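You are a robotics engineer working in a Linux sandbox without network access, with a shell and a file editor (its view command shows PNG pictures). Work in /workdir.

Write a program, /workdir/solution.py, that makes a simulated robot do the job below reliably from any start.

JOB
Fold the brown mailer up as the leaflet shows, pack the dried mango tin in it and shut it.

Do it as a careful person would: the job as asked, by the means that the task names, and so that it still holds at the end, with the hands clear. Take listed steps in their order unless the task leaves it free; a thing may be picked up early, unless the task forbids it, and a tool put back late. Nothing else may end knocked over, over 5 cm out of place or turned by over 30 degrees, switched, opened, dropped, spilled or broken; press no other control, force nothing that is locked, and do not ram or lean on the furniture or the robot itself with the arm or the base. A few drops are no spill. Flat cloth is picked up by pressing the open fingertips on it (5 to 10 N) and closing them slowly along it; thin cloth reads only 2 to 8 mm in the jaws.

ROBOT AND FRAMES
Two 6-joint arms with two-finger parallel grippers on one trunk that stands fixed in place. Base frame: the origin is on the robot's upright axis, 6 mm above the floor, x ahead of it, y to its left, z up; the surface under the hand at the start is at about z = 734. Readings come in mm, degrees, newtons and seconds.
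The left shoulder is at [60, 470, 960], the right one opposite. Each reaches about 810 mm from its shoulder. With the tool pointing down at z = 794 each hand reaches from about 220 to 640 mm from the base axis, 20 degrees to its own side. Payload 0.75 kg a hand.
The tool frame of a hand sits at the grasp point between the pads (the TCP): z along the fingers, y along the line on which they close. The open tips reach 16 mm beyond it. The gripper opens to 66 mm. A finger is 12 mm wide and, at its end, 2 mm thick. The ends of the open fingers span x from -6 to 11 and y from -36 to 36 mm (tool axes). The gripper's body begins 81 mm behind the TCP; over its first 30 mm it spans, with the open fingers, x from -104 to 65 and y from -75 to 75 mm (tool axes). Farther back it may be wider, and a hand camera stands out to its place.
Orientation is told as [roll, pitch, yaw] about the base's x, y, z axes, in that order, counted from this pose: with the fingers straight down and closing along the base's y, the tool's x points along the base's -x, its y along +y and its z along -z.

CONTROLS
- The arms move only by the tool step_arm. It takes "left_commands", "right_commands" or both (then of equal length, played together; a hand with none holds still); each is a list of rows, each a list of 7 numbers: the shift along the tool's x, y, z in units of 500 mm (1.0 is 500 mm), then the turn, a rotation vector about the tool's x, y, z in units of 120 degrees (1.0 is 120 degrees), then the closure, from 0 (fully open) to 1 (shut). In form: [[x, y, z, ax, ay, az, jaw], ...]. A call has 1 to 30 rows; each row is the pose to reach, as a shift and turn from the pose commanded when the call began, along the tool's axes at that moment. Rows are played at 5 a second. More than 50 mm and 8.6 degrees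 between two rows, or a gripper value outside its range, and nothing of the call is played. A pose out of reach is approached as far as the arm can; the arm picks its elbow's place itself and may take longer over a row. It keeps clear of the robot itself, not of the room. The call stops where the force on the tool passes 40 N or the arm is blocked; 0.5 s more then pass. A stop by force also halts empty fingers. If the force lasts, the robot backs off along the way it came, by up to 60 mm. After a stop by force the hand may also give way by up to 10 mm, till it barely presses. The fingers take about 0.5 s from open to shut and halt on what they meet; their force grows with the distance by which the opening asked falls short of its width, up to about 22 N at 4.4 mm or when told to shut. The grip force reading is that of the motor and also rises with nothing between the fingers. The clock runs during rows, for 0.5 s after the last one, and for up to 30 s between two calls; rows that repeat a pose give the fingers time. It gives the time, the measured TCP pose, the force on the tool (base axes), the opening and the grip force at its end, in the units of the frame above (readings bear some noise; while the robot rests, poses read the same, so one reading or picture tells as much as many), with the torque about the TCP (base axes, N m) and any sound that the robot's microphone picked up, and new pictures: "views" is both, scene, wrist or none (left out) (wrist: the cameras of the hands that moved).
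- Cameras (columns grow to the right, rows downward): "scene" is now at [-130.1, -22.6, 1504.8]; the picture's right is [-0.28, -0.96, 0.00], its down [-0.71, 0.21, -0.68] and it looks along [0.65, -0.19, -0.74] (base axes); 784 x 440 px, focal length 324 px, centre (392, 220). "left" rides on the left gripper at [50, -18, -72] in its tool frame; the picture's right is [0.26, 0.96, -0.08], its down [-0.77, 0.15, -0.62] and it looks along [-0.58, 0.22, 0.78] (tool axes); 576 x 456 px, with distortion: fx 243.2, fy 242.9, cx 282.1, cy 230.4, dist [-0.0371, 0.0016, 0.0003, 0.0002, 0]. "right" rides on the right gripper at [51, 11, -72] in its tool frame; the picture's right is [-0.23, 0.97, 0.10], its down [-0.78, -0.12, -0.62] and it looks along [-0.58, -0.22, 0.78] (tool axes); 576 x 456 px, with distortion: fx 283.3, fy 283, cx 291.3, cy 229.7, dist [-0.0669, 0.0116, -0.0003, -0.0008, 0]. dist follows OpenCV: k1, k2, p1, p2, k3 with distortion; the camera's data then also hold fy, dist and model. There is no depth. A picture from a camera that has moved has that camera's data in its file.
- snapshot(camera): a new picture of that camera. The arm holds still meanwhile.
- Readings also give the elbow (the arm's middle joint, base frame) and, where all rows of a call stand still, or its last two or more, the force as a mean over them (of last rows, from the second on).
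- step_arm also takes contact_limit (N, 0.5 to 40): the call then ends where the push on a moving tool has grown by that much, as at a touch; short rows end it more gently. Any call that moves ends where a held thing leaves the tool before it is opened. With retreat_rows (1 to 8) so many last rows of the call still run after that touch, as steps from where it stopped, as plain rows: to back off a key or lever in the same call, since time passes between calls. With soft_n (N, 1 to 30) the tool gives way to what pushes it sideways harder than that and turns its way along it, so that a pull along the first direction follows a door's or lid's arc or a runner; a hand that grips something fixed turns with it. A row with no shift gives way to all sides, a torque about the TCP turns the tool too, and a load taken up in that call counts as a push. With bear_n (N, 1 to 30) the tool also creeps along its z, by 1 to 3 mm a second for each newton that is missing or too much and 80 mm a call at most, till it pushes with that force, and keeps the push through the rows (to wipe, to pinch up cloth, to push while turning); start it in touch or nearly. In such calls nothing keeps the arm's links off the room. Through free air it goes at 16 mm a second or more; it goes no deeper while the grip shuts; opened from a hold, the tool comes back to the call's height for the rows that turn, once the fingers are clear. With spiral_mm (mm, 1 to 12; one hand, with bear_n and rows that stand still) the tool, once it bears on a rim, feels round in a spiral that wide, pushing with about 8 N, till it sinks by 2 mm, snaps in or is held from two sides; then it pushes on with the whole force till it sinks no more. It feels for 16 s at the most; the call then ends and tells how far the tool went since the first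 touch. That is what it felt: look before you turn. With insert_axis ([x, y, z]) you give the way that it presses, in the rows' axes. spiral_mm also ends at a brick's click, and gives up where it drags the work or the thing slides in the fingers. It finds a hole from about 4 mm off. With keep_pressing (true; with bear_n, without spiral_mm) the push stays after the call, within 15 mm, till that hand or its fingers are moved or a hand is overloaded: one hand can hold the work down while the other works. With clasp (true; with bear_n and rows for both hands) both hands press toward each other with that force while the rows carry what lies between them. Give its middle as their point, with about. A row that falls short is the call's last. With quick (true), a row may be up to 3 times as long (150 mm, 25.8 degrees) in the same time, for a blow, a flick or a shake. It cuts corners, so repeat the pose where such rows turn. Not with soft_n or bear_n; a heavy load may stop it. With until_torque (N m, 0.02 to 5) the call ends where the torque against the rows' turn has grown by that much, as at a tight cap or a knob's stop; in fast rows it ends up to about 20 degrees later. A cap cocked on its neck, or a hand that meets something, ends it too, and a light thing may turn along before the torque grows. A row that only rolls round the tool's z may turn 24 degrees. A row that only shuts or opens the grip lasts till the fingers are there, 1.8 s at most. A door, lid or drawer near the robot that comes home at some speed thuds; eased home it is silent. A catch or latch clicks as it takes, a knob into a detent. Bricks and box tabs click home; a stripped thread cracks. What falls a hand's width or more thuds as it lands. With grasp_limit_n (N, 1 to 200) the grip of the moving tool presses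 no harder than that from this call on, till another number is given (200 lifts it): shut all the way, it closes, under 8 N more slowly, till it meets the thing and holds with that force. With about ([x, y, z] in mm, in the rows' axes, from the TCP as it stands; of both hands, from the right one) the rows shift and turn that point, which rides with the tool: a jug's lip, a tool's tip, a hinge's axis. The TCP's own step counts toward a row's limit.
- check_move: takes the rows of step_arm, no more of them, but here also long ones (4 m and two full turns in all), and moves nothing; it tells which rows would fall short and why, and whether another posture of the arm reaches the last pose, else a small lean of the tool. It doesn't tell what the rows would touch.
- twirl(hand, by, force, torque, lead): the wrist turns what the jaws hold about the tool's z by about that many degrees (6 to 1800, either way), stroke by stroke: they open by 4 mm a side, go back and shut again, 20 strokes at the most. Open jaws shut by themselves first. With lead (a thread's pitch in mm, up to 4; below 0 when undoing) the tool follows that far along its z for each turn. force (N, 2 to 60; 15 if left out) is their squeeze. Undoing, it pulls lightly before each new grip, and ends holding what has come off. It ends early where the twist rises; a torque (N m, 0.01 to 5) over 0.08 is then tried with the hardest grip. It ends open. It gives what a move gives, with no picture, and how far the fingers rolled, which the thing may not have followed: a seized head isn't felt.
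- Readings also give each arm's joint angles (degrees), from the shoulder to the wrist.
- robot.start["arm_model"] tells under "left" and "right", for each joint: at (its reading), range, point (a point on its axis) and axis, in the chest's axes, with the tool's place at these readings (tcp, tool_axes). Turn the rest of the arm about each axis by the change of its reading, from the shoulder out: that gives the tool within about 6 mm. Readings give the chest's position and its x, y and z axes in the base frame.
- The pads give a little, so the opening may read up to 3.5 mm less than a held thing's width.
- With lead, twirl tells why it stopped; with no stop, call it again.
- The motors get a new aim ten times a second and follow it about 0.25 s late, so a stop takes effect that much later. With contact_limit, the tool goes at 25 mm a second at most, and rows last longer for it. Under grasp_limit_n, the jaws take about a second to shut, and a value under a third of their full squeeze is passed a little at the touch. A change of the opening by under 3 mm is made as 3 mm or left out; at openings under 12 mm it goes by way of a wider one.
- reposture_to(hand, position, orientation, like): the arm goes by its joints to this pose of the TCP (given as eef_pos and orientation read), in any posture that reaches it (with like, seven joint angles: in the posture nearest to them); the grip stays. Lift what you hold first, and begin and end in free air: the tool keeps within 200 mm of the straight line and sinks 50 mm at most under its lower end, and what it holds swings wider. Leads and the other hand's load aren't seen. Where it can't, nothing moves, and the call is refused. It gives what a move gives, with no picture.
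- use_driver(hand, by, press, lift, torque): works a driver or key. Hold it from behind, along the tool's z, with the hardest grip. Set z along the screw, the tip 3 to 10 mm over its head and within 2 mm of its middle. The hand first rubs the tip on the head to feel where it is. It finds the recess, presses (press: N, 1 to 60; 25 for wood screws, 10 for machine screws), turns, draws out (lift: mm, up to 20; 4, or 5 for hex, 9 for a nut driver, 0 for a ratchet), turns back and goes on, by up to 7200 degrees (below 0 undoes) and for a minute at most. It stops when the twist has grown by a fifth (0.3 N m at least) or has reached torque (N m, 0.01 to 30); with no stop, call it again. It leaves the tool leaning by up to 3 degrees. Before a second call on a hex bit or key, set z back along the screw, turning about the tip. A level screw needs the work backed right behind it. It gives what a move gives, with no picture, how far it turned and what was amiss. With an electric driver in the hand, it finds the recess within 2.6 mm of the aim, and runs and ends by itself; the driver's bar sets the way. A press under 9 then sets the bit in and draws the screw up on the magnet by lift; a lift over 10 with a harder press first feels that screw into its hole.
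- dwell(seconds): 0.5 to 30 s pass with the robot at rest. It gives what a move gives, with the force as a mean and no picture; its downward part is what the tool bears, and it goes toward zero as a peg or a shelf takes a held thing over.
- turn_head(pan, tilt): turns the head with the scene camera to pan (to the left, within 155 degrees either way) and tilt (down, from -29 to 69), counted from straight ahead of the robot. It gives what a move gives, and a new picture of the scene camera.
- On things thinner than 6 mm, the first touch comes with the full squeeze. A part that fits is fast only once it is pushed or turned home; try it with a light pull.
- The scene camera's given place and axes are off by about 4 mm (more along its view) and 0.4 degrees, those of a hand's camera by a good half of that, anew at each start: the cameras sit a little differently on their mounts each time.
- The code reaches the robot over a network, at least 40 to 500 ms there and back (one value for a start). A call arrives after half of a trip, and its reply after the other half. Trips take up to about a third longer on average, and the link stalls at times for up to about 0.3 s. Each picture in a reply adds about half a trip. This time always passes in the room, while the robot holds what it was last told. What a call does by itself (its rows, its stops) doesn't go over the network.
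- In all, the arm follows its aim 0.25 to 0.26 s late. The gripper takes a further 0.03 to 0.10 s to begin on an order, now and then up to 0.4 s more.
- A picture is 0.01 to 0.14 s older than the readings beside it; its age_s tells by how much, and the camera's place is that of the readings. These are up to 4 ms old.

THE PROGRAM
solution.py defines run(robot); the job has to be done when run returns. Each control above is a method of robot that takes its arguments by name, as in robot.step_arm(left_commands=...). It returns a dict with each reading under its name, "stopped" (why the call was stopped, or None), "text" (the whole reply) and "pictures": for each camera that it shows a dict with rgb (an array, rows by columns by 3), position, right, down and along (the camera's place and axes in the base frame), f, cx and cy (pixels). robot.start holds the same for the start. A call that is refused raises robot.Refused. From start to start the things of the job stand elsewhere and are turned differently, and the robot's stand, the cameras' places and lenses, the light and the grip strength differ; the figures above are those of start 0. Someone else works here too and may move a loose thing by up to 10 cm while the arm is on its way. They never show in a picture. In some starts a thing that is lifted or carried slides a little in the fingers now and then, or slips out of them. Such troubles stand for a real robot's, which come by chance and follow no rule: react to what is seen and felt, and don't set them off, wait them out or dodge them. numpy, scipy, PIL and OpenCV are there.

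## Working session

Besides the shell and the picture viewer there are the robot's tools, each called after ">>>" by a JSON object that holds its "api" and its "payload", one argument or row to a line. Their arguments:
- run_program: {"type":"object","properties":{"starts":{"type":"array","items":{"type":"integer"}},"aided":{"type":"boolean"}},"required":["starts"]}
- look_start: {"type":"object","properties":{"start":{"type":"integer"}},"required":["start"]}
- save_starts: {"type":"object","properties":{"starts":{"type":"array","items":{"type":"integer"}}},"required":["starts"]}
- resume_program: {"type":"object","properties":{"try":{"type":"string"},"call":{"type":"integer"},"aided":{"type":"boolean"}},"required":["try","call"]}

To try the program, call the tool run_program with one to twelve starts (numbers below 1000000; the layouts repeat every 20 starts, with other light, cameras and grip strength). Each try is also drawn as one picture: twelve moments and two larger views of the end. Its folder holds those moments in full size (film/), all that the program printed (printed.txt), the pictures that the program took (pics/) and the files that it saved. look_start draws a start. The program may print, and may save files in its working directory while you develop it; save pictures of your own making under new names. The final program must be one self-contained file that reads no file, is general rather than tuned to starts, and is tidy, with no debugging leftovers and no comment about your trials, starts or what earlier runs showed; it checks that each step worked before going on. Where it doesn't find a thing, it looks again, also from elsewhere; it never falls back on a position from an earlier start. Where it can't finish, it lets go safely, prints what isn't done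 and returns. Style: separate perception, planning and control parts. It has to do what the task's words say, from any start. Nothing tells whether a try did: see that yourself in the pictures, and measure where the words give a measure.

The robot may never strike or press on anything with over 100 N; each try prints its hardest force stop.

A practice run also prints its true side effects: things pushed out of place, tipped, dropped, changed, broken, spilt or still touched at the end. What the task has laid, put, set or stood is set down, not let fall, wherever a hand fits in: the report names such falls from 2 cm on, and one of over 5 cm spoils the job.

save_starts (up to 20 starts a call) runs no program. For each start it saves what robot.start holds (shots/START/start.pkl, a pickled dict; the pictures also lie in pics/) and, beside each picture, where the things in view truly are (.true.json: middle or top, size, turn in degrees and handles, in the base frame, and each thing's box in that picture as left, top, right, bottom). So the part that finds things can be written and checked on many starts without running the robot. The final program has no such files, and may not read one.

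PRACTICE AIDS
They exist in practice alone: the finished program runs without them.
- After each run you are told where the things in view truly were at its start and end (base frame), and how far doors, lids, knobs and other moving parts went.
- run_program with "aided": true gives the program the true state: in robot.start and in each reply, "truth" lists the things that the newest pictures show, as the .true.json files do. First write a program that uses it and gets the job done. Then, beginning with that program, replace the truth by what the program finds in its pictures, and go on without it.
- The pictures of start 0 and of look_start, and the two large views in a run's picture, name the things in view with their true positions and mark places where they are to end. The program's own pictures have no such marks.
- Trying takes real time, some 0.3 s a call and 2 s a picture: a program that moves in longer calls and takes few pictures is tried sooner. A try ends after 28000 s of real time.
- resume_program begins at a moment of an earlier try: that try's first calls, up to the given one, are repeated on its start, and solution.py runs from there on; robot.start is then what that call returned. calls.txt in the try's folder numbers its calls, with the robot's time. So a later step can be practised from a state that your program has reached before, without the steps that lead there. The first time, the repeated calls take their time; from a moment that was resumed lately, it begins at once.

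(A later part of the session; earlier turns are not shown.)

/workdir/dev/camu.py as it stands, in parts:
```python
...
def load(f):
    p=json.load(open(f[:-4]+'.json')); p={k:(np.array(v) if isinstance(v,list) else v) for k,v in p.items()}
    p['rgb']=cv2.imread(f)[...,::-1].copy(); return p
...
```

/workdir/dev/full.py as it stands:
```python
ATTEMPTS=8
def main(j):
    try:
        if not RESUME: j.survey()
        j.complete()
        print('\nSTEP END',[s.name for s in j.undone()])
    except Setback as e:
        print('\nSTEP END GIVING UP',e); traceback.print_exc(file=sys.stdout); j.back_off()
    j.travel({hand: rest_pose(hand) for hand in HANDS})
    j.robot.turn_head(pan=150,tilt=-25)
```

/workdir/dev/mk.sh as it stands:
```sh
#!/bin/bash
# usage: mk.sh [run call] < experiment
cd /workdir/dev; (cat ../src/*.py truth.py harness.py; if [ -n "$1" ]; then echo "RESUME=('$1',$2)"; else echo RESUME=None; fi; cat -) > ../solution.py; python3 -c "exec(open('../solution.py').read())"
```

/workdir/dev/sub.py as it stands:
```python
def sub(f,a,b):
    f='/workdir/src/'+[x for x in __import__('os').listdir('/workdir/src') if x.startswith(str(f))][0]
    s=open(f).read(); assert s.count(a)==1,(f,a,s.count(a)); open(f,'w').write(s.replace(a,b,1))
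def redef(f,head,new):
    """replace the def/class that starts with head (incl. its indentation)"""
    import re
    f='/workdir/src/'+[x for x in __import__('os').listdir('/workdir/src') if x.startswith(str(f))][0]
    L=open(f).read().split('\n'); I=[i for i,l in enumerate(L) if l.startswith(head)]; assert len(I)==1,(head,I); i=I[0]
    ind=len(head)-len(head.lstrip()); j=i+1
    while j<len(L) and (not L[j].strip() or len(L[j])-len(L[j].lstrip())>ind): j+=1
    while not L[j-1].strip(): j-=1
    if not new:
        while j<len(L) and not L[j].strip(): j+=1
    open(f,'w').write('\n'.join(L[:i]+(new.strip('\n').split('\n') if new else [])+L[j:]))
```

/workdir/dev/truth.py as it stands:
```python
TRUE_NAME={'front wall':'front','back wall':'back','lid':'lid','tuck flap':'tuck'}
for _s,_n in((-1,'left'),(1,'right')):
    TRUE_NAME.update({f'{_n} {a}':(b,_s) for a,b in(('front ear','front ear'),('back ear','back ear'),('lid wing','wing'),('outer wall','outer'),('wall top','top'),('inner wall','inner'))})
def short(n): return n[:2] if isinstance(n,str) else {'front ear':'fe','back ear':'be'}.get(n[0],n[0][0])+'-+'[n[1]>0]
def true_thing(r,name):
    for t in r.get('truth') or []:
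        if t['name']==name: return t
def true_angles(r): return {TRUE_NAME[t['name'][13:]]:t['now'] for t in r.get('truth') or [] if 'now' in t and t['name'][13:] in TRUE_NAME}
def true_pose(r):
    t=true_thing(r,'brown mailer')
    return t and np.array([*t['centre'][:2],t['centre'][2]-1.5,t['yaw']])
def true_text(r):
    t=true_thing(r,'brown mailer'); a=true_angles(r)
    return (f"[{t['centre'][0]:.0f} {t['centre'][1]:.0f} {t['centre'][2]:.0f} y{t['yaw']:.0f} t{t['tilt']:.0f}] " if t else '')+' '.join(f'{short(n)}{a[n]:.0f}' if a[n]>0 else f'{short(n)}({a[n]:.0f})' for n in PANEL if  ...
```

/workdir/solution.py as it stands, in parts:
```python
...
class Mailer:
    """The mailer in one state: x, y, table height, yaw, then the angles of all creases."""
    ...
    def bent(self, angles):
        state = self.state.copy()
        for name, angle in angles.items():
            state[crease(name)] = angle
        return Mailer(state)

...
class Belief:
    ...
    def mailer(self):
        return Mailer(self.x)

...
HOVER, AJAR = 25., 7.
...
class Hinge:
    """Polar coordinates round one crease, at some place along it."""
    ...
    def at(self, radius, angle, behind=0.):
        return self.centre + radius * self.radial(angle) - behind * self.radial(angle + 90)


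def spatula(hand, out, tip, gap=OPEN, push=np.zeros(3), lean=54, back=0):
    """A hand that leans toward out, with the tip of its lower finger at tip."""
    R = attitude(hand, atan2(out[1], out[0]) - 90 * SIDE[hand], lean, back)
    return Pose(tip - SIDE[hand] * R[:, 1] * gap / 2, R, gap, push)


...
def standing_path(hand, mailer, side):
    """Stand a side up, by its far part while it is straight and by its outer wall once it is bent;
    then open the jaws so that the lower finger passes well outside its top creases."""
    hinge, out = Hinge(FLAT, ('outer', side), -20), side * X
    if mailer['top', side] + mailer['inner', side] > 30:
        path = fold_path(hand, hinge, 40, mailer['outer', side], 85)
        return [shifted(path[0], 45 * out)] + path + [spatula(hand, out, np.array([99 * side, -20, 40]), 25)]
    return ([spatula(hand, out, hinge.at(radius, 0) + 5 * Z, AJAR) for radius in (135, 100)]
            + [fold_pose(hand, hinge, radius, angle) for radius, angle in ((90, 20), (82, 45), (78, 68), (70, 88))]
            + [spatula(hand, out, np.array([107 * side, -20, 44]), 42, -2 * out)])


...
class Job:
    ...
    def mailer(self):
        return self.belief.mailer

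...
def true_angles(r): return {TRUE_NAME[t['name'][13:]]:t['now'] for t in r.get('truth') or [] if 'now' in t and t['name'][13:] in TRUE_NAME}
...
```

```bash
cd /workdir && cat > /tmp/e.py <<'E'
exec(open('/workdir/dev/sub.py').read())
sub('50',"""    return ([spatula(hand, out, hinge.at(radius, 0) + 5 * Z, AJAR) for radius in (135, 100)]
""","""    rim = Hinge(mailer, ('inner', side), 0).at(51, mailer['inner', side])[2]
    return ([spatula(hand, out, hinge.at(radius, 0) + np.clip(rim - 20, 5, 13) * Z, AJAR) for radius in (135, 100)]
""")
E
python3 /tmp/e.py; cat > /tmp/a.py <<'E'
exec(open('/workdir/dev/lib.py').read())
o=[]
for d in sorted(glob.glob('/workdir/runs/134_*')+glob.glob('/workdir/runs/12[0-4]_*')):
    if not os.path.exists(d+'/log.pkl'): continue
    L=pickle.load(open(d+'/log.pkl','rb'))
    for l in open(d+'/printed.txt'):
        if l.startswith('STEP #') and ' roll the' in l and 'make room' not in l:
            n=int(l.split()[1][1:]); s=-1 if 'left' in l else 1; m=Mailer(L[n]['state'][0]['x']); a=true_angles(L[n])
            if ('outer',s) in a:
                rim=lambda m:Hinge(m,('inner',s),0).at(51,m['inner',s])[2]
                o.append((round(rim(m)),round(rim(m.bent(a)))))
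print(sorted(o))
E
python3 /tmp/a.py; awk 'length>120' src/*.py; cat src/*.py > solution.py; python3 -m pyflakes solution.py 2>&1 | head
```

```text
[(35, 34), (35, 34), (35, 34), (35, 35), (35, 35), (35, 35), (35, 35), (35, 35), (35, 35), (35, 35), (35, 35), (35, 35), (35, 36), (36, 35), (36, 35), (36, 35), (36, 36), (36, 36), (36, 36), (36, 36), (36, 36), (36, 36), (36, 36), (36, 36), (36, 36), (37, 36), (37, 36), (37, 37), (37, 37), (37, 37), (37, 37), (37, 37), (37, 37), (37, 37), (38, 36), (38, 37), (38, 37), (38, 37), (38, 37), (38, 37), (38, 37), (38, 37), (38, 37), (38, 38), (38, 38), (38, 38), (38, 38), (38, 38), (38, 38), (38, 39), (39, 38), (39, 38), (39, 39), (39, 39), (39, 39), (39, 39), (39, 39), (40, 39), (42, 41), (71, 71)]
python3.13: No module named pyflakes
```

>>> {"api": "run_program", "payload": {
  "starts": [1030,1031,1032,1033,1034,1035,1036,1037,1038,1039]
}}

```text
start 1030: the program ran to its end; ended at 927 s after 271 calls; force stops 0; side effects: none; picture: runs/135_start1030/film.png
truly, at the start (base frame, mm): brown mailer middle [342.0, 121.0, 750.0], turned -132.0 degrees; dried mango tin middle [503.0, -149.0, 766.0], turned -138.0 degrees; brown mailer inside top [345.0, 118.0, 752.0], turned -132.0 degrees; brown mailer right lid wing middle [399.0, -63.0, 750.0], turned to 0.0 degrees (shut 90.0, open 0.0); brown mailer right back ear middle [327.0, -17.0, 750.0], turned to 0.0 degrees (shut 90.0, open 0.0); brown mailer right wall top middle [243.0, 11.0, 750.0], turned to 0.0 degrees (shut 90.0, open 0.0); brown mailer right inner wall middle [223.0, -11.0, 750.0], turned to 0.0 degrees (shut 90.0, open 0.0); brown mailer right outer wall middle [263.0, 33.0, 750.0], turned to -0.0 degrees (shut 90.0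, open 0.0); brown mailer lid middle [464.0, 11.0, 750.0], turned to -0.0 degrees (shut 90.0, open 0.0); brown mailer back wall middle [403.0, 65.0, 750.0], turned to -0.0 degrees (shut 90.0, open 0.0); brown mailer front wall middle [280.0, 176.0, 750.0], turned to 0.0 degrees (shut 90.0, open 0.0); brown mailer tuck flap middle [522.0, -41.0, 750.0], turned to -0.0 degrees (shut 90.0, open 0.0); brown mailer left front ear middle [356.0, 259.0, 750.0], turned to -0.0 degrees (shut 90.0, open 0.0); brown mailer left outer wall middle [420.0, 208.0, 750.0], turned to -0.0 degrees (shut 90.0, open 0.0); brown mailer right front ear middle [206.0, 92.0, 750.0], turned to -0.0 degrees (shut 90.0, open 0.0); brown mailer left wall top middle [440.0, 230.0, 750.0], turned to 0.0 degrees (shut 90.0, open 0.0)
truly, at the end (base frame, mm): brown mailer left wall top middle [386.0, 95.0, 803.0], turned to 90.1 degrees (shut 90.0, open 0.0); brown mailer right wall top middle [394.0, -80.0, 803.0], turned to 91.4 degrees (shut 90.0, open 0.0); brown mailer left outer wall middle [386.0, 99.0, 777.0], turned to 89.5 degrees (shut 90.0, open 0.0); brown mailer left inner wall middle [386.0, 92.0, 777.0], turned to 89.1 degrees (shut 90.0, open 0.0); brown mailer left lid wing middle [387.0, 88.0, 782.0], turned to 88.8 degrees (shut 90.0, open 0.0); brown mailer right outer wall middle [394.0, -83.0, 777.0], turned to 89.5 degrees (shut 90.0, open 0.0); brown mailer right inner wall middle [394.0, -76.0, 777.0], turned to 87.8 degrees (shut 90.0, open 0.0); brown mailer right lid wing middle [394.0, -72.0, 782.0], turned to 88.8 degrees (shut 90.0, open 0.0); brown mailer lid middle [391.0, 8.0, 801.0], turned to 91.5 degrees (shut 90.0, open 0.0); brown mailer front wall middle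 [333.0, 5.0, 777.0], turned to 89.3 degrees (shut 90.0, open 0.0); brown mailer tuck flap middle [336.0, 5.0, 776.0], turned to 88.0 degrees (shut 90.0, open 0.0)
truly, parts that move: brown mailer right lid wing turns from 90 (shut) to 0 (open) degrees: 0 at the start, 0 to 156.7 on the way, 88.8 at the end; brown mailer right back ear turns from 90 (shut) to 0 (open) degrees: 0 at the start, -16.1 to 162.9 on the way, 89.5 at the end; brown mailer right wall top turns from 90 (shut) to 0 (open) degrees: 0 at the start, 0 to 94.1 on the way, 91.4 at the end; brown mailer right inner wall turns from 90 (shut) to 0 (open) degrees: 0 at the start, 0 to 107.4 on the way, 87.8 at the end; brown mailer right outer wall turns from 90 (shut) to 0 (open) degrees: -0 at the start, -0 to 90.5 on the way, 89.5 at the end; brown mailer lid turns from 90 (shut) to 0 (open) degrees: -0 at the start, -45.2 to 91.5 on the way, 91.5 at the end; brown mailer back wall turns from 90 (shut) to 0 (open) degrees: -0 at the start, -0.4 to 144 on the way, 90.9 at the end; brown mailer front wall turns from 90 (shut) to 0 (open) degrees: 0 at the start, 0 to 148.1 on the way, 89.3 at the end
The mailer is folded, packed and shut.

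start 1031: the program ran to its end; ended at 818 s after 271 calls; force stops 0; side effects: none; picture: runs/135_start1031/film.png
truly, at the start (base frame, mm): brown mailer middle [348.0, 87.0, 737.0], turned -25.0 degrees; dried mango tin middle [482.0, -92.0, 753.0], turned -170.0 degrees; brown mailer inside top [349.0, 90.0, 739.0], turned -25.0 degrees; brown mailer back wall middle [382.0, 162.0, 737.0], turned to -0.0 degrees (shut 90.0, open 0.0); brown mailer lid middle [416.0, 236.0, 737.0], turned to -0.0 degrees (shut 90.0, open 0.0); brown mailer left lid wing middle [327.0, 279.0, 737.0], turned to 0.0 degrees (shut 90.0, open 0.0); brown mailer left back ear middle [280.0, 208.0, 737.0], turned to 0.0 degrees (shut 90.0, open 0.0); brown mailer front wall middle [313.0, 12.0, 737.0], turned to 0.0 degrees (shut 90.0, open 0.0); brown mailer tuck flap middle [449.0, 307.0, 737.0], turned to -0.0 degrees (shut 90.0, open 0.0); brown mailer left outer wall middle [241.0, 136.0, 737.0], turned to -0.0 degrees (shut 90.0, open 0.0); brown mailer right lid wing middle [506.0, 196.0, 737.0], turned to 0.0 degrees (shut 90.0, open 0.0); brown mailer right back ear middle [484.0, 114.0, 737.0], turned to 0.0 degrees (shut 90.0, open 0.0); brown mailer left wall top middle [214.0, 148.0, 737.0], turned to 0.0 degrees (shut 90.0, open 0.0); brown mailer left front ear middle [212.0, 59.0, 737.0], turned to -0.0 degrees (shut 90.0, open 0.0); brown mailer right front ear middle [416.0, -34.0, 737.0], turned to -0.0 degrees (shut 90.0, open 0.0); brown mailer left inner wall middle [187.0, 160.0, 737.0], turned to 0.0 degrees (shut 90.0, open 0.0)
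truly, at the end (base frame, mm): brown mailer right wall top middle [410.0, -93.0, 790.0], turned to 92.8 degrees (shut 90.0, open 0.0); brown mailer left wall top middle [415.0, 82.0, 790.0], turned to 91.6 degrees (shut 90.0, open 0.0); brown mailer right outer wall middle [409.0, -96.0, 764.0], turned to 89.5 degrees (shut 90.0, open 0.0); brown mailer left outer wall middle [415.0, 86.0, 764.0], turned to 89.5 degrees (shut 90.0, open 0.0); brown mailer right inner wall middle [410.0, -89.0, 764.0], turned to 86.4 degrees (shut 90.0, open 0.0); brown mailer right lid wing middle [410.0, -85.0, 769.0], turned to 88.8 degrees (shut 90.0, open 0.0); brown mailer left inner wall middle [415.0, 79.0, 764.0], turned to 87.6 degrees (shut 90.0, open 0.0); brown mailer left lid wing middle [415.0, 75.0, 769.0], turned to 88.8 degrees (shut 90.0, open 0.0); brown mailer front wall middle [355.0, -4.0, 764.0], turned to 89.3 degrees (shut 90.0, open 0.0); brown mailer tuck flap middle [358.0, -4.0, 763.0], turned to 88.2 degrees (shut 90.0, open 0.0); brown mailer lid middle [413.0, -5.0, 788.0], turned to 91.3 degrees (shut 90.0, open 0.0)
truly, parts that move: brown mailer back wall turns from 90 (shut) to 0 (open) degrees: -0 at the start, -0 to 143.7 on the way, 91.1 at the end; brown mailer lid turns from 90 (shut) to 0 (open) degrees: -0 at the start, -30.1 to 91.3 on the way, 91.3 at the end; brown mailer left lid wing turns from 90 (shut) to 0 (open) degrees: 0 at the start, -1.5 to 170.2 on the way, 88.8 at the end; brown mailer left back ear turns from 90 (shut) to 0 (open) degrees: 0 at the start, -15.6 to 168.1 on the way, 89.5 at the end; brown mailer front wall turns from 90 (shut) to 0 (open) degrees: 0 at the start, 0 to 151.3 on the way, 89.3 at the end;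 brown mailer tuck flap turns from 90 (shut) to 0 (open) degrees: -0 at the start, -0 to 129.3 on the way, 88.2 at the end; brown mailer left outer wall turns from 90 (shut) to 0 (open) degrees: -0 at the start, -0.1 to 90.5 on the way, 89.5 at the end; brown mailer right lid wing turns from 90 (shut) to 0 (open) degrees: 0 at the start, 0 to 169.7 on the way, 88.8 at the end
The mailer is folded, packed and shut.

start 1032: the program ran to its end; ended at 824 s after 270 calls; force stops 0; side effects: none; picture: runs/135_start1032/film.png
truly, at the start (base frame, mm): brown mailer middle [440.0, 385.0, 741.0], turned 156.0 degrees; dried mango tin middle [364.0, -63.0, 756.0], turned 153.0 degrees; brown mailer inside top [439.0, 382.0, 742.0], turned 156.0 degrees; brown mailer tuck flap middle [340.0, 165.0, 741.0], turned to -0.0 degrees (shut 90.0, open 0.0); brown mailer right outer wall middle [333.0, 434.0, 741.0], turned to -0.0 degrees (shut 90.0, open 0.0); brown mailer right wall top middle [306.0, 446.0, 741.0], turned to 0.0 degrees (shut 90.0, open 0.0); brown mailer right front ear middle [372.0, 506.0, 741.0], turned to -0.0 degrees (shut 90.0, open 0.0); brown mailer right back ear middle [305.0, 358.0, 741.0], turned to 0.0 degrees (shut 90.0, open 0.0); brown mailer right inner wall middle [280.0, 459.0, 741.0], turned to 0.0 degrees (shut 90.0, open 0.0); brown mailer front wall middle [475.0, 461.0, 741.0], turned to 0.0 degrees (shut 90.0, open 0.0); brown mailer back wall middle [406.0, 310.0, 741.0], turned to -0.0 degrees (shut 90.0, open 0.0); brown mailer right lid wing middle [282.0, 276.0, 741.0], turned to 0.0 degrees (shut 90.0, open 0.0); brown mailer lid middle [372.0, 236.0, 741.0], turned to -0.0 degrees (shut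 90.0, open 0.0); brown mailer left outer wall middle [547.0, 337.0, 741.0], turned to -0.0 degrees (shut 90.0, open 0.0); brown mailer left lid wing middle [462.0, 194.0, 741.0], turned to 0.0 degrees (shut 90.0, open 0.0); brown mailer left front ear middle [576.0, 413.0, 741.0], turned to -0.0 degrees (shut 90.0, open 0.0)
truly, at the end (base frame, mm): brown mailer right wall top middle [410.0, -93.0, 794.0], turned to 92.9 degrees (shut 90.0, open 0.0); brown mailer left wall top middle [400.0, 82.0, 794.0], turned to 91.4 degrees (shut 90.0, open 0.0); brown mailer right outer wall middle [410.0, -96.0, 768.0], turned to 89.5 degrees (shut 90.0, open 0.0); brown mailer left outer wall middle [400.0, 85.0, 768.0], turned to 89.5 degrees (shut 90.0, open 0.0); brown mailer right inner wall middle [409.0, -89.0, 768.0], turned to 86.3 degrees (shut 90.0, open 0.0); brown mailer right lid wing middle [410.0, -85.0, 772.0], turned to 88.8 degrees (shut 90.0, open 0.0); brown mailer left inner wall middle [401.0, 78.0, 768.0], turned to 87.8 degrees (shut 90.0, open 0.0); brown mailer left lid wing middle [401.0, 74.0, 772.0], turned to 89.0 degrees (shut 90.0, open 0.0); oregano jar middle [311.0, -731.0, 773.0], turned -92.0 degrees; brown mailer front wall middle [348.0, -8.0, 767.0], turned to 89.3 degrees (shut 90.0, open 0.0); brown mailer tuck flap middle [351.0, -8.0, 766.0], turned to 88.0 degrees (shut 90.0, open 0.0); brown mailer lid middle [406.0, -5.0, 792.0], turned to 91.5 degrees (shut 90.0, open 0.0)
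truly, parts that move: brown mailer tuck flap turns from 90 (shut) to 0 (open) degrees: -0 at the start, -0 to 131.3 on the way, 88 at the end; brown mailer right outer wall turns from 90 (shut) to 0 (open) degrees: -0 at the start, -0 to 90.5 on the way, 89.5 at the end; brown mailer right wall top turns from 90 (shut) to 0 (open) degrees: 0 at the start, 0 to 95.6 on the way, 92.9 at the end; brown mailer right front ear turns from 90 (shut) to 0 (open) degrees: -0 at the start, -26.7 to 169.7 on the way, 89.5 at the end; brown mailer right back ear turns from 90 (shut) to 0 (open) degrees: 0 at the start, -12 to 166.8 on the way, 89.5 at the end; brown mailer right inner wall turns from 90 (shut) to 0 (open) degrees: 0 at the start, 0 to 102.2 on the way, 86.3 at the end; brown mailer front wall turns from 90 (shut) to 0 (open) degrees: 0 at the start, 0 to 148.3 on the way, 89.3 at the end; brown mailer back wall turns from 90 (shut) to 0 (open) degrees: -0 at the start, -0 to 142.1 on the way, 90.9 at the end
The mailer is folded, packed and shut.

start 1033: the program ran to its end; ended at 840 s after 263 calls; force stops 0; side effects: none; picture: runs/135_start1033/film.png
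truly, at the start (base frame, mm): brown mailer middle [352.0, 132.0, 747.0], turned -65.0 degrees; dried mango tin middle [464.0, -266.0, 763.0], turned 21.0 degrees; brown mailer inside top [356.0, 134.0, 749.0], turned -65.0 degrees; brown mailer right front ear middle [325.0, -4.0, 747.0], turned to -0.0 degrees (shut 90.0, open 0.0); brown mailer left back ear middle [379.0, 269.0, 747.0], turned to 0.0 degrees (shut 90.0, open 0.0); brown mailer left outer wall middle [302.0, 239.0, 747.0], turned to -0.0 degrees (shut 90.0, open 0.0); brown mailer back wall middle [427.0, 168.0, 747.0], turned to -0.0 degrees (shut 90.0, open 0.0); brown mailer right inner wall middle [427.0, -28.0, 747.0], turned to 0.0 degrees (shut 90.0, open 0.0); brown mailer left wall top middle [290.0, 266.0, 747.0], turned to 0.0 degrees (shut 90.0, open 0.0); brown mailer right wall top middle [414.0, -1.0, 747.0], turned to 0.0 degrees (shut 90.0, open 0.0); brown mailer left inner wall middle [277.0, 293.0, 747.0], turned to 0.0 degrees (shut 90.0, open 0.0); brown mailer left lid wing middle [460.0, 292.0, 747.0], turned to 0.0 degrees (shut 90.0, open 0.0); brown mailer right outer wall middle [402.0, 26.0, 747.0], turned to -0.0 degrees (shut 90.0, open 0.0); brown mailer left front ear middle [231.0, 199.0, 747.0], turned to -0.0 degrees (shut 90.0, open 0.0); brown mailer lid middle [501.0, 202.0, 747.0], turned to -0.0 degrees (shut 90.0, open 0.0); brown mailer front wall middle [277.0, 97.0, 747.0], turned to 0.0 degrees (shut 90.0, open 0.0)
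truly, at the end (base frame, mm): brown mailer left wall top middle [403.0, 92.0, 800.0], turned to 91.7 degrees (shut 90.0, open 0.0); brown mailer right wall top middle [400.0, -83.0, 800.0], turned to 92.7 degrees (shut 90.0, open 0.0); brown mailer left outer wall middle [403.0, 96.0, 774.0], turned to 89.5 degrees (shut 90.0, open 0.0); brown mailer left inner wall middle [403.0, 89.0, 774.0], turned to 87.5 degrees (shut 90.0, open 0.0); brown mailer left lid wing middle [403.0, 85.0, 779.0], turned to 88.8 degrees (shut 90.0, open 0.0); brown mailer right outer wall middle [400.0, -86.0, 774.0], turned to 89.5 degrees (shut 90.0, open 0.0); brown mailer right inner wall middle [400.0, -79.0, 774.0], turned to 86.6 degrees (shut 90.0, open 0.0); brown mailer right lid wing middle [400.0, -75.0, 779.0], turned to 88.8 degrees (shut 90.0, open 0.0); brown mailer front wall middle [345.0, 6.0, 774.0], turned to 89.1 degrees (shut 90.0, open 0.0); brown mailer tuck flap middle [348.0, 6.0, 773.0], turned to 88.5 degrees (shut 90.0, open 0.0); brown mailer lid middle [402.0, 5.0, 798.0], turned to 91.0 degrees (shut 90.0, open 0.0)
truly, parts that move: brown mailer right front ear turns from 90 (shut) to 0 (open) degrees: -0 at the start, -31.7 to 170.7 on the way, 89.5 at the end; brown mailer left back ear turns from 90 (shut) to 0 (open) degrees: 0 at the start, -26 to 166.3 on the way, 89.5 at the end; brown mailer left outer wall turns from 90 (shut) to 0 (open) degrees: -0 at the start, -0 to 90.5 on the way, 89.5 at the end; brown mailer back wall turns from 90 (shut) to 0 (open) degrees: -0 at the start, -0 to 147.9 on the way, 91.4 at the end; brown mailer right inner wall turns from 90 (shut) to 0 (open) degrees: 0 at the start, 0 to 108.4 on the way, 86.6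 at the end; brown mailer left wall top turns from 90 (shut) to 0 (open) degrees: 0 at the start, 0 to 94.6 on the way, 91.7 at the end; brown mailer right wall top turns from 90 (shut) to 0 (open) degrees: 0 at the start, 0 to 94.1 on the way, 92.7 at the end; brown mailer left inner wall turns from 90 (shut) to 0 (open) degrees: 0 at the start, 0 to 107.4 on the way, 87.5 at the end
The mailer is folded, packed and shut.

start 1034: the program ran to its end; ended at 822 s after 269 calls; force stops 0; side effects: none; picture: runs/135_start1034/film.png
truly, at the start (base frame, mm): brown mailer middle [317.0, 125.0, 745.0], turned -65.0 degrees; dried mango tin middle [522.0, -57.0, 760.0], turned 14.0 degrees; brown mailer inside top [320.0, 127.0, 746.0], turned -65.0 degrees; oregano jar middle [278.0, -827.0, 777.0], turned -93.0 degrees; brown mailer left back ear middle [344.0, 261.0, 745.0], turned to 0.0 degrees (shut 90.0, open 0.0); brown mailer back wall middle [392.0, 160.0, 745.0], turned to -0.0 degrees (shut 90.0, open 0.0); brown mailer left outer wall middle [268.0, 232.0, 745.0], turned to -0.0 degrees (shut 90.0, open 0.0); brown mailer left lid wing middle [426.0, 284.0, 745.0], turned to 0.0 degrees (shut 90.0, open 0.0); brown mailer left wall top middle [255.0, 259.0, 745.0], turned to 0.0 degrees (shut 90.0, open 0.0); brown mailer lid middle [466.0, 193.0, 745.0], turned to -0.0 degrees (shut 90.0, open 0.0); brown mailer left inner wall middle [243.0, 286.0, 745.0], turned to 0.0 degrees (shut 90.0, open 0.0); brown mailer left front ear middle [196.0, 193.0, 745.0], turned to -0.0 degrees (shut 90.0, open 0.0); nutmeg jar middle [249.0, -906.0, 777.0], turned -84.0 degrees; brown mailer front wall middle [241.0, 91.0, 745.0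], turned to 0.0 degrees (shut 90.0, open 0.0); large carousel tray middle [434.0, -915.0, 760.0], turned -93.0 degrees; brown mailer right back ear middle [437.0, 57.0, 745.0], turned to 0.0 degrees (shut 90.0, open 0.0)
truly, at the end (base frame, mm): brown mailer left wall top middle [400.0, 94.0, 798.0], turned to 91.3 degrees (shut 90.0, open 0.0); brown mailer right wall top middle [398.0, -81.0, 798.0], turned to 92.8 degrees (shut 90.0, open 0.0); brown mailer left outer wall middle [400.0, 98.0, 772.0], turned to 89.5 degrees (shut 90.0, open 0.0); brown mailer left inner wall middle [400.0, 90.0, 772.0], turned to 88.0 degrees (shut 90.0, open 0.0); brown mailer left lid wing middle [400.0, 86.0, 776.0], turned to 88.8 degrees (shut 90.0, open 0.0); brown mailer right outer wall middle [398.0, -84.0, 772.0], turned to 89.5 degrees (shut 90.0, open 0.0); brown mailer right inner wall middle [398.0, -77.0, 771.0], turned to 86.4 degrees (shut 90.0, open 0.0); brown mailer right lid wing middle [398.0, -73.0, 776.0], turned to 88.8 degrees (shut 90.0, open 0.0); brown mailer front wall middle [342.0, 7.0, 771.0], turned to 89.3 degrees (shut 90.0, open 0.0); brown mailer tuck flap middle [345.0, 7.0, 770.0], turned to 88.2 degrees (shut 90.0, open 0.0); brown mailer lid middle [400.0, 7.0, 795.0], turned to 91.3 degrees (shut 90.0, open 0.0)
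truly, parts that move: brown mailer left back ear turns from 90 (shut) to 0 (open) degrees: 0 at the start, -24.2 to 164.9 on the way, 89.5 at the end; brown mailer back wall turns from 90 (shut) to 0 (open) degrees: -0 at the start, -0 to 147.2 on the way, 91.1 at the end; brown mailer left outer wall turns from 90 (shut) to 0 (open) degrees: -0 at the start, -1 to 90.5 on the way, 89.5 at the end; brown mailer left lid wing turns from 90 (shut) to 0 (open) degrees: 0 at the start, -1.5 to 170.7 on the way, 88.8 at the end; brown mailer left wall top turns from 90 (shut) to 0 (open) degrees: 0 at the start, 0 to 94.1 on the way, 91.3 at the end; brown mailer lid turns from 90 (shut) to 0 (open) degrees: -0 at the start, -33.2 to 91.3 on the way, 91.3 at the end; brown mailer left inner wall turns from 90 (shut) to 0 (open) degrees: 0 at the start, 0 to 108.9 on the way, 88 at the end; brown mailer left front ear turns from 90 (shut) to 0 (open) degrees: -0 at the start, -32.2 to 169.9 on the way, 89.5 at the end
The mailer is folded, packed and shut.

start 1035: the program ran to its end; ended at 833 s after 269 calls; force stops 0; side effects: none; picture: runs/135_start1035/film.png
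truly, at the start (base frame, mm): brown mailer middle [401.0, 119.0, 751.0], turned -13.0 degrees; dried mango tin middle [452.0, -95.0, 767.0], turned -85.0 degrees; brown mailer inside top [402.0, 123.0, 753.0], turned -13.0 degrees; brown mailer back wall middle [420.0, 200.0, 751.0], turned to -0.0 degrees (shut 90.0, open 0.0); brown mailer lid middle [439.0, 279.0, 751.0], turned to -0.0 degrees (shut 90.0, open 0.0); brown mailer left back ear middle [311.0, 224.0, 751.0], turned to 0.0 degrees (shut 90.0, open 0.0); brown mailer left lid wing middle [343.0, 303.0, 751.0], turned to 0.0 degrees (shut 90.0, open 0.0); brown mailer left outer wall middle [287.0, 146.0, 751.0], turned to -0.0 degrees (shut 90.0, open 0.0); brown mailer right back ear middle [529.0, 172.0, 751.0], turned to 0.0 degrees (shut 90.0, open 0.0); brown mailer right lid wing middle [535.0, 257.0, 751.0], turned to 0.0 degrees (shut 90.0, open 0.0); brown mailer left wall top middle [258.0, 153.0, 751.0], turned to 0.0 degrees (shut 90.0, open 0.0); brown mailer tuck flap middle [457.0, 354.0, 751.0], turned to -0.0 degrees (shut 90.0, open 0.0); brown mailer left inner wall middle [229.0, 159.0, 751.0], turned to 0.0 degrees (shut 90.0, open 0.0); brown mailer right outer wall middle [515.0, 92.0, 751.0], turned to -0.0 degrees (shut 90.0, open 0.0); brown mailer front wall middle [382.0, 38.0, 751.0], turned to 0.0 degrees (shut 90.0, open 0.0); brown mailer left front ear middle [273.0, 65.0, 751.0], turned to -0.0 degrees (shut 90.0, open 0.0)
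truly, at the end (base frame, mm): brown mailer left wall top middle [400.0, 96.0, 804.0], turned to 92.1 degrees (shut 90.0, open 0.0); brown mailer right wall top middle [399.0, -79.0, 804.0], turned to 92.7 degrees (shut 90.0, open 0.0); brown mailer left outer wall middle [400.0, 100.0, 778.0], turned to 89.5 degrees (shut 90.0, open 0.0); brown mailer left inner wall middle [400.0, 93.0, 778.0], turned to 87.1 degrees (shut 90.0, open 0.0); brown mailer left lid wing middle [400.0, 89.0, 783.0], turned to 88.8 degrees (shut 90.0, open 0.0); brown mailer right outer wall middle [399.0, -82.0, 778.0], turned to 89.5 degrees (shut 90.0, open 0.0); brown mailer right inner wall middle [399.0, -75.0, 778.0], turned to 86.6 degrees (shut 90.0, open 0.0); brown mailer right lid wing middle [399.0, -71.0, 783.0], turned to 88.8 degrees (shut 90.0, open 0.0); brown mailer front wall middle [343.0, 9.0, 777.0], turned to 89.0 degrees (shut 90.0, open 0.0); brown mailer tuck flap middle [346.0, 9.0, 776.0], turned to 88.6 degrees (shut 90.0, open 0.0); brown mailer lid middle [400.0, 9.0, 802.0], turned to 91.0 degrees (shut 90.0, open 0.0)
truly, parts that move: brown mailer back wall turns from 90 (shut) to 0 (open) degrees: -0 at the start, -0 to 147.1 on the way, 91.4 at the end; brown mailer lid turns from 90 (shut) to 0 (open) degrees: -0 at the start, -34.4 to 91 on the way, 91 at the end; brown mailer left back ear turns from 90 (shut) to 0 (open) degrees: 0 at the start, -24.1 to 169.7 on the way, 89.5 at the end; brown mailer left lid wing turns from 90 (shut) to 0 (open) degrees: 0 at the start, -1.4 to 168.8 on the way, 88.8 at the end; brown mailer left outer wall turns from 90 (shut) to 0 (open) degrees: -0 at the start, -0 to 90.5 on the way, 89.5 at the end;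 brown mailer right back ear turns from 90 (shut) to 0 (open) degrees: 0 at the start, -24.1 to 165.8 on the way, 89.5 at the end; brown mailer right lid wing turns from 90 (shut) to 0 (open) degrees: 0 at the start, 0 to 170.9 on the way, 88.8 at the end; brown mailer left wall top turns from 90 (shut) to 0 (open) degrees: 0 at the start, 0 to 94.1 on the way, 92.1 at the end
The mailer is folded, packed and shut.

start 1036: the program ran to its end; ended at 861 s after 256 calls; force stops 0; side effects: none; picture: runs/135_start1036/film.png
truly, at the start (base frame, mm): brown mailer middle [302.0, 56.0, 744.0], turned -64.0 degrees; dried mango tin middle [521.0, -90.0, 760.0], turned -39.0 degrees; brown mailer inside top [306.0, 58.0, 746.0], turned -64.0 degrees; brown mailer right inner wall middle [379.0, -103.0, 744.0], turned to 0.0 degrees (shut 90.0, open 0.0); brown mailer right wall top middle [366.0, -76.0, 744.0], turned to 0.0 degrees (shut 90.0, open 0.0); brown mailer right outer wall middle [353.0, -49.0, 744.0], turned to -0.0 degrees (shut 90.0, open 0.0); brown mailer right front ear middle [277.0, -80.0, 744.0], turned to -0.0 degrees (shut 90.0, open 0.0); brown mailer left lid wing middle [409.0, 217.0, 744.0], turned to 0.0 degrees (shut 90.0, open 0.0); brown mailer left back ear middle [327.0, 193.0, 744.0], turned to 0.0 degrees (shut 90.0, open 0.0); brown mailer right back ear middle [425.0, -9.0, 744.0], turned to 0.0 degrees (shut 90.0, open 0.0); brown mailer lid middle [450.0, 128.0, 744.0], turned to -0.0 degrees (shut 90.0, open 0.0); brown mailer back wall middle [377.0, 93.0, 744.0], turned to -0.0 degrees (shut 90.0, open 0.0); brown mailer tuck flap middle [520.0, 162.0, 744.0], turned to -0.0 degrees (shut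 90.0, open 0.0); brown mailer left outer wall middle [251.0, 162.0, 744.0], turned to -0.0 degrees (shut 90.0, open 0.0); brown mailer left wall top middle [238.0, 189.0, 744.0], turned to 0.0 degrees (shut 90.0, open 0.0); brown mailer left inner wall middle [226.0, 216.0, 744.0], turned to 0.0 degrees (shut 90.0, open 0.0)
truly, at the end (base frame, mm): brown mailer left wall top middle [397.0, 84.0, 797.0], turned to 91.7 degrees (shut 90.0, open 0.0); brown mailer right wall top middle [401.0, -91.0, 797.0], turned to 92.7 degrees (shut 90.0, open 0.0); brown mailer left outer wall middle [397.0, 88.0, 771.0], turned to 89.5 degrees (shut 90.0, open 0.0); brown mailer left inner wall middle [397.0, 80.0, 771.0], turned to 87.5 degrees (shut 90.0, open 0.0); brown mailer left lid wing middle [397.0, 76.0, 776.0], turned to 88.8 degrees (shut 90.0, open 0.0); brown mailer right outer wall middle [401.0, -95.0, 771.0], turned to 89.5 degrees (shut 90.0, open 0.0); brown mailer right inner wall middle [401.0, -87.0, 771.0], turned to 86.5 degrees (shut 90.0, open 0.0); brown mailer right lid wing middle [401.0, -83.0, 776.0], turned to 88.8 degrees (shut 90.0, open 0.0); brown mailer front wall middle [342.0, -5.0, 771.0], turned to 89.2 degrees (shut 90.0, open 0.0); brown mailer lid middle [400.0, -4.0, 795.0], turned to 91.2 degrees (shut 90.0, open 0.0); brown mailer tuck flap middle [345.0, -5.0, 770.0], turned to 88.3 degrees (shut 90.0, open 0.0)
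truly, parts that move: brown mailer right inner wall turns from 90 (shut) to 0 (open) degrees: 0 at the start, 0 to 108.5 on the way, 86.5 at the end; brown mailer right wall top turns from 90 (shut) to 0 (open) degrees: 0 at the start, 0 to 94.1 on the way, 92.7 at the end; brown mailer right outer wall turns from 90 (shut) to 0 (open) degrees: -0 at the start, -0 to 90.5 on the way, 89.5 at the end; brown mailer right front ear turns from 90 (shut) to 0 (open) degrees: -0 at the start, -25.2 to 170.3 on the way, 89.5 at the end; brown mailer left lid wing turns from 90 (shut) to 0 (open) degrees: 0 at the start, -1.5 to 165.9 on the way, 88.8 at the end; brown mailer left back ear turns from 90 (shut) to 0 (open) degrees: 0 at the start, -24.3 to 167.1 on the way, 89.5 at the end; brown mailer right back ear turns from 90 (shut) to 0 (open) degrees: 0 at the start, -24.3 to 165.1 on the way, 89.5 at the end; brown mailer lid turns from 90 (shut) to 0 (open) degrees: -0 at the start, -34.1 to 91.2 on the way, 91.2 at the end
The mailer is folded, packed and shut.

start 1037: the program ran to its end; ended at 926 s after 286 calls; force stops 0; side effects: none; picture: runs/135_start1037/film.png
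truly, at the start (base frame, mm): brown mailer middle [270.0, 326.0, 750.0], turned -120.0 degrees; dried mango tin middle [240.0, -58.0, 766.0], turned -24.0 degrees; brown mailer inside top [273.0, 324.0, 752.0], turned -120.0 degrees; brown mailer left front ear middle [255.0, 464.0, 750.0], turned to -0.0 degrees (shut 90.0, open 0.0); brown mailer front wall middle [198.0, 367.0, 750.0], turned to 0.0 degrees (shut 90.0, open 0.0); brown mailer left outer wall middle [328.0, 428.0, 750.0], turned to -0.0 degrees (shut 90.0, open 0.0); brown mailer left wall top middle [343.0, 454.0, 750.0], turned to 0.0 degrees (shut 90.0, open 0.0); brown mailer left inner wall middle [358.0, 479.0, 750.0], turned to 0.0 degrees (shut 90.0, open 0.0); brown mailer left back ear middle [396.0, 382.0, 750.0], turned to 0.0 degrees (shut 90.0, open 0.0); brown mailer back wall middle [342.0, 284.0, 750.0], turned to -0.0 degrees (shut 90.0, open 0.0); brown mailer right outer wall middle [211.0, 224.0, 750.0], turned to -0.0 degrees (shut 90.0, open 0.0); brown mailer right inner wall middle [181.0, 173.0, 750.0], turned to 0.0 degrees (shut 90.0, open 0.0); brown mailer right back ear middle [284.0, 188.0, 750.0], turned to 0.0 degrees (shut 90.0, open 0.0); brown mailer left lid wing middle [462.0, 328.0, 750.0], turned to 0.0 degrees (shut 90.0, open 0.0); brown mailer lid middle [412.0, 244.0, 750.0], turned to -0.0 degrees (shut 90.0, open 0.0); brown mailer right lid wing middle [363.0, 158.0, 750.0], turned to 0.0 degrees (shut 90.0, open 0.0)
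truly, at the end (base frame, mm): brown mailer left wall top middle [375.0, 94.0, 803.0], turned to 91.4 degrees (shut 90.0, open 0.0); brown mailer right wall top middle [381.0, -81.0, 803.0], turned to 92.8 degrees (shut 90.0, open 0.0); brown mailer left outer wall middle [374.0, 97.0, 777.0], turned to 89.5 degrees (shut 90.0, open 0.0); brown mailer left inner wall middle [375.0, 90.0, 777.0], turned to 87.8 degrees (shut 90.0, open 0.0); brown mailer left lid wing middle [375.0, 86.0, 782.0], turned to 88.8 degrees (shut 90.0, open 0.0); brown mailer right outer wall middle [381.0, -85.0, 777.0], turned to 89.5 degrees (shut 90.0, open 0.0); brown mailer right inner wall middle [381.0, -78.0, 777.0], turned to 86.4 degrees (shut 90.0, open 0.0); brown mailer right lid wing middle [381.0, -74.0, 782.0], turned to 88.8 degrees (shut 90.0, open 0.0); brown mailer lid middle [378.0, 6.0, 801.0], turned to 91.5 degrees (shut 90.0, open 0.0); brown mailer front wall middle [321.0, 4.0, 777.0], turned to 89.3 degrees (shut 90.0, open 0.0); brown mailer tuck flap middle [324.0, 4.0, 776.0], turned to 88.0 degrees (shut 90.0, open 0.0); oregano jar middle [160.0, -742.0, 783.0], turned -96.0 degrees
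truly, parts that move: brown mailer left front ear turns from 90 (shut) to 0 (open) degrees: -0 at the start, -29.7 to 172 on the way, 89.5 at the end; brown mailer front wall turns from 90 (shut) to 0 (open) degrees: 0 at the start, 0 to 149.5 on the way, 89.3 at the end; brown mailer left outer wall turns from 90 (shut) to 0 (open) degrees: -0 at the start, -0.8 to 90.5 on the way, 89.5 at the end; brown mailer left wall top turns from 90 (shut) to 0 (open) degrees: 0 at the start, 0 to 94.2 on the way, 91.4 at the end; brown mailer left inner wall turns from 90 (shut) to 0 (open) degrees: 0 at the start, 0 to 106.9 on the way, 87.8 at the end; brown mailer left back ear turns from 90 (shut) to 0 (open) degrees: 0 at the start, -17.1 to 168.1 on the way, 89.5 at the end; brown mailer back wall turns from 90 (shut) to 0 (open) degrees: -0 at the start, -0.6 to 144.4 on the way, 90.9 at the end; brown mailer right outer wall turns from 90 (shut) to 0 (open) degrees: -0 at the start, -0.1 to 90.5 on the way, 89.5 at the end
The mailer is folded, packed and shut.

start 1038: the program ran to its end; ended at 863 s after 287 calls; force stops 3, the hardest at 44 N; side effects: none; picture: runs/135_start1038/film.png
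truly, at the start (base frame, mm): brown mailer middle [350.0, 138.0, 750.0], turned 52.0 degrees; dried mango tin middle [417.0, -92.0, 766.0], turned 171.0 degrees; brown mailer inside top [346.0, 140.0, 752.0], turned 52.0 degrees; brown mailer left front ear middle [345.0, -1.0, 750.0], turned to -0.0 degrees (shut 90.0, open 0.0); brown mailer right back ear middle [354.0, 277.0, 750.0], turned to 0.0 degrees (shut 90.0, open 0.0); brown mailer left wall top middle [259.0, 22.0, 750.0], turned to 0.0 degrees (shut 90.0, open 0.0); brown mailer left outer wall middle [278.0, 45.0, 750.0], turned to -0.0 degrees (shut 90.0, open 0.0); brown mailer left inner wall middle [241.0, -2.0, 750.0], turned to 0.0 degrees (shut 90.0, open 0.0); brown mailer right outer wall middle [422.0, 231.0, 750.0], turned to -0.0 degrees (shut 90.0, open 0.0); brown mailer right wall top middle [440.0, 254.0, 750.0], turned to 0.0 degrees (shut 90.0, open 0.0); brown mailer right lid wing middle [279.0, 317.0, 750.0], turned to 0.0 degrees (shut 90.0, open 0.0); brown mailer back wall middle [284.0, 189.0, 750.0], turned to -0.0 degrees (shut 90.0, open 0.0); brown mailer right inner wall middle [458.0, 277.0, 750.0], turned to 0.0 degrees (shut 90.0, open 0.0); brown mailer front wall middle [415.0, 87.0, 750.0], turned to 0.0 degrees (shut 90.0, open 0.0); brown mailer lid middle [220.0, 239.0, 750.0], turned to -0.0 degrees (shut 90.0, open 0.0); brown mailer right front ear middle [483.0, 176.0, 750.0], turned to -0.0 degrees (shut 90.0, open 0.0)
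truly, at the end (base frame, mm): brown mailer middle [385.0, -418.0, 767.0], turned 21.0 degrees; dried mango tin middle [603.0, -299.0, 766.0], turned 171.0 degrees; brown mailer inside top [383.0, -415.0, 769.0], turned 21.0 degrees; brown mailer left back ear middle [252.0, -384.0, 758.0], turned to 0.8 degrees (shut 90.0, open 0.0); brown mailer left lid wing middle [235.0, -304.0, 765.0], turned to 1.0 degrees (shut 90.0, open 0.0); brown mailer tuck flap middle [303.0, -212.0, 806.0], turned to 48.2 degrees (shut 90.0, open 0.0); brown mailer back wall middle [356.0, -342.0, 763.0], turned to -23.8 degrees (shut 90.0, open 0.0); brown mailer lid middle [327.0, -270.0, 770.0], turned to 34.5 degrees (shut 90.0, open 0.0); brown mailer left outer wall middle [275.0, -460.0, 760.0], turned to -0.1 degrees (shut 90.0, open 0.0); brown mailer left wall top middle [247.0, -471.0, 759.0], turned to -0.4 degrees (shut 90.0, open 0.0); brown mailer left inner wall middle [220.0, -482.0, 757.0], turned to -0.5 degrees (shut 90.0, open 0.0); brown mailer right lid wing middle [419.0, -233.0, 776.0], turned to 0.4 degrees (shut 90.0, open 0.0); brown mailer left front ear middle [310.0, -534.0, 754.0], turned to -0.5 degrees (shut 90.0, open 0.0); brown mailer right back ear middle [461.0, -303.0, 770.0], turned to 0.7 degrees (shut 90.0, open 0.0); brown mailer front wall middle [415.0, -495.0, 760.0], turned to 1.3 degrees (shut 90.0, open 0.0); brown mailer right outer wall middle [494.0, -376.0, 774.0], turned to 1.8 degrees (shut 90.0, open 0.0)
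truly, parts that move: brown mailer left front ear turns from 90 (shut) to 0 (open) degrees: -0 at the start, -0.5 to -0 on the way, -0.5 at the end; brown mailer right back ear turns from 90 (shut) to 0 (open) degrees: 0 at the start, 0 to 0.8 on the way, 0.7 at the end; brown mailer left wall top turns from 90 (shut) to 0 (open) degrees: 0 at the start, -6.5 to 0.2 on the way, -0.4 at the end; brown mailer left outer wall turns from 90 (shut) to 0 (open) degrees: -0 at the start, -12.3 to 0.8 on the way, -0.1 at the end; brown mailer left inner wall turns from 90 (shut) to 0 (open) degrees: 0 at the start, -5.6 to 0 on the way, -0.5 at the end; brown mailer right outer wall turns from 90 (shut) to 0 (open) degrees: -0 at the start, -0 to 1.8 on the way, 1.8 at the end; brown mailer right wall top turns from 90 (shut) to 0 (open) degrees: 0 at the start, 0 to 1.6 on the way, 1.6 at the end; brown mailer right lid wing turns from 90 (shut) to 0 (open) degrees: 0 at the start, 0 to 0.4 on the way, 0.4 at the end
Trying to get the lid off the table: the move was stopped in row 5 (left hand): the force on the tool passed its limit at 44 N (the readings are from after the stop); the commanded pose is now the measured one.
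Trying to get the lid off the table: the move was stopped in row 5 (left hand): the force on the tool passed its limit at 40 N (the readings are from after the stop); the commanded pose is now the measured one.
Trying to get the lid off the table: the move was stopped in row 5 (left hand): the force on the tool passed its limit at 44 N (the readings are from after the stop); the commanded pose is now the measured one.
Trying to raise the front and back walls: the front wall does not follow the finger.
Giving up: the mailer is not where it should be.
Not done: raise the front and back walls; turn the tray to face the robot; fold the right front ear in; fold the right back ear in; fold the left front ear in; fold the left back ear in; get the left side off the table; roll the left side over; press the left side home; get the right side off the table; roll the right side over; press the right side home; fold the left wing; fold the right wing; pack the tin; shut the lid.

start 1039: the program ran to its end; ended at 1028 s after 322 calls; force stops 0; side effects: none; picture: runs/135_start1039/film.png
truly, at the start (base frame, mm): brown mailer middle [380.0, 24.0, 733.0], turned -120.0 degrees; dried mango tin middle [444.0, -235.0, 748.0], turned 61.0 degrees; brown mailer inside top [384.0, 22.0, 734.0], turned -120.0 degrees; brown mailer left front ear middle [366.0, 162.0, 733.0], turned to -0.0 degrees (shut 90.0, open 0.0); brown mailer left outer wall middle [439.0, 125.0, 733.0], turned to -0.0 degrees (shut 90.0, open 0.0); brown mailer left wall top middle [454.0, 151.0, 733.0], turned to 0.0 degrees (shut 90.0, open 0.0); brown mailer left inner wall middle [469.0, 177.0, 733.0], turned to 0.0 degrees (shut 90.0, open 0.0); brown mailer front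 wall middle [309.0, 65.0, 733.0], turned to -0.0 degrees (shut 90.0, open 0.0); brown mailer left back ear middle [507.0, 80.0, 733.0], turned to 0.0 degrees (shut 90.0, open 0.0); brown mailer right lid wing middle [475.0, -145.0, 733.0], turned to 0.0 degrees (shut 90.0, open 0.0); brown mailer right back ear middle [395.0, -114.0, 733.0], turned to 0.0 degrees (shut 90.0, open 0.0); brown mailer back wall middle [453.0, -18.0, 733.0], turned to -0.0 degrees (shut 90.0, open 0.0); brown mailer right inner wall middle [292.0, -130.0, 733.0], turned to 0.0 degrees (shut 90.0, open 0.0); brown mailer right wall top middle [307.0, -104.0, 733.0], turned to 0.0 degrees (shut 90.0, open 0.0); brown mailer left lid wing middle [573.0, 27.0, 733.0], turned to 0.0 degrees (shut 90.0, open 0.0); brown mailer right front ear middle [254.0, -33.0, 733.0], turned to -0.0 degrees (shut 90.0, open 0.0)
truly, at the end (base frame, mm): brown mailer right wall top middle [425.0, -107.0, 786.0], turned to 92.9 degrees (shut 90.0, open 0.0); brown mailer right outer wall middle [425.0, -110.0, 760.0], turned to 89.5 degrees (shut 90.0, open 0.0); brown mailer right lid wing middle [425.0, -99.0, 764.0], turned to 88.8 degrees (shut 90.0, open 0.0); brown mailer right inner wall middle [425.0, -103.0, 760.0], turned to 86.3 degrees (shut 90.0, open 0.0); brown mailer left wall top middle [426.0, 69.0, 786.0], turned to 91.7 degrees (shut 90.0, open 0.0); brown mailer left outer wall middle [426.0, 72.0, 760.0], turned to 89.5 degrees (shut 90.0, open 0.0); brown mailer left inner wall middle [426.0, 65.0, 760.0], turned to 87.6 degrees (shut 90.0, open 0.0); brown mailer left lid wing middle [426.0, 61.0, 764.0], turned to 88.8 degrees (shut 90.0, open 0.0); brown mailer front wall middle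 [368.0, -18.0, 759.0], turned to 89.2 degrees (shut 90.0, open 0.0); brown mailer tuck flap middle [371.0, -18.0, 758.0], turned to 88.3 degrees (shut 90.0, open 0.0); brown mailer lid middle [426.0, -19.0, 784.0], turned to 91.2 degrees (shut 90.0, open 0.0)
truly, parts that move: brown mailer left front ear turns from 90 (shut) to 0 (open) degrees: -0 at the start, -29.6 to 172 on the way, 89.5 at the end; brown mailer left outer wall turns from 90 (shut) to 0 (open) degrees: -0 at the start, -0 to 90.5 on the way, 89.5 at the end; brown mailer left wall top turns from 90 (shut) to 0 (open) degrees: 0 at the start, -8.1 to 94.1 on the way, 91.7 at the end; brown mailer left inner wall turns from 90 (shut) to 0 (open) degrees: 0 at the start, -8.4 to 108.8 on the way, 87.6 at the end; brown mailer front wall turns from 90 (shut) to 0 (open) degrees: -0 at the start, -0 to 149.3 on the way, 89.2 at the end; brown mailer left back ear turns from 90 (shut) to 0 (open) degrees: 0 at the start, -22.1 to 163.6 on the way, 89.5 at the end; brown mailer right lid wing turns from 90 (shut) to 0 (open) degrees: 0 at the start, 0 to 167.7 on the way, 88.8 at the end; brown mailer right back ear turns from 90 (shut) to 0 (open) degrees: 0 at the start, -22.1 to 167.1 on the way, 89.5 at the end
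Trying to roll the left side over: the side wall does not close round its ears.
Trying to roll the left side over: the side wall does not close round its ears.
The mailer is folded, packed and shut.
```

```bash
cd /workdir && cp solution.py backup/clean_135.py; python3 dev/brief.py 10
```

```text
== 135_start1030   || The mailer is folded, packed and shut.
== 135_start1031   || The mailer is folded, packed and shut.
== 135_start1032   || The mailer is folded, packed and shut.
== 135_start1033   || The mailer is folded, packed and shut.
== 135_start1034   || The mailer is folded, packed and shut.
== 135_start1035   || The mailer is folded, packed and shut.
== 135_start1036   || The mailer is folded, packed and shut.
== 135_start1037   || The mailer is folded, packed and shut.
== 135_start1038  [FAIL Trying to get lid off table: move was stopped in row 5 (left hand): force o] [FAIL Trying to get lid off table: move was stopped in row 5 (left hand): force o] [FAIL Trying to get lid off table: move was stopped in row 5 (left hand): force o] [FAIL Trying to raise front and back walls: front wall does not follow finger.]  || Giving up: the mailer is not where it should be.  || Not done: raise the front and back walls; turn the tray to face the robot; fold the right front ear in; fold the right back ear in; fold the left front ear in; fold the left back ear in; get the left 
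== 135_start1039  [FAIL Trying to roll left side over: side wall does not close round its ears.] [FAIL Trying to roll left side over: side wall does not close round its ears.]  || The mailer is folded, packed and shut.
```

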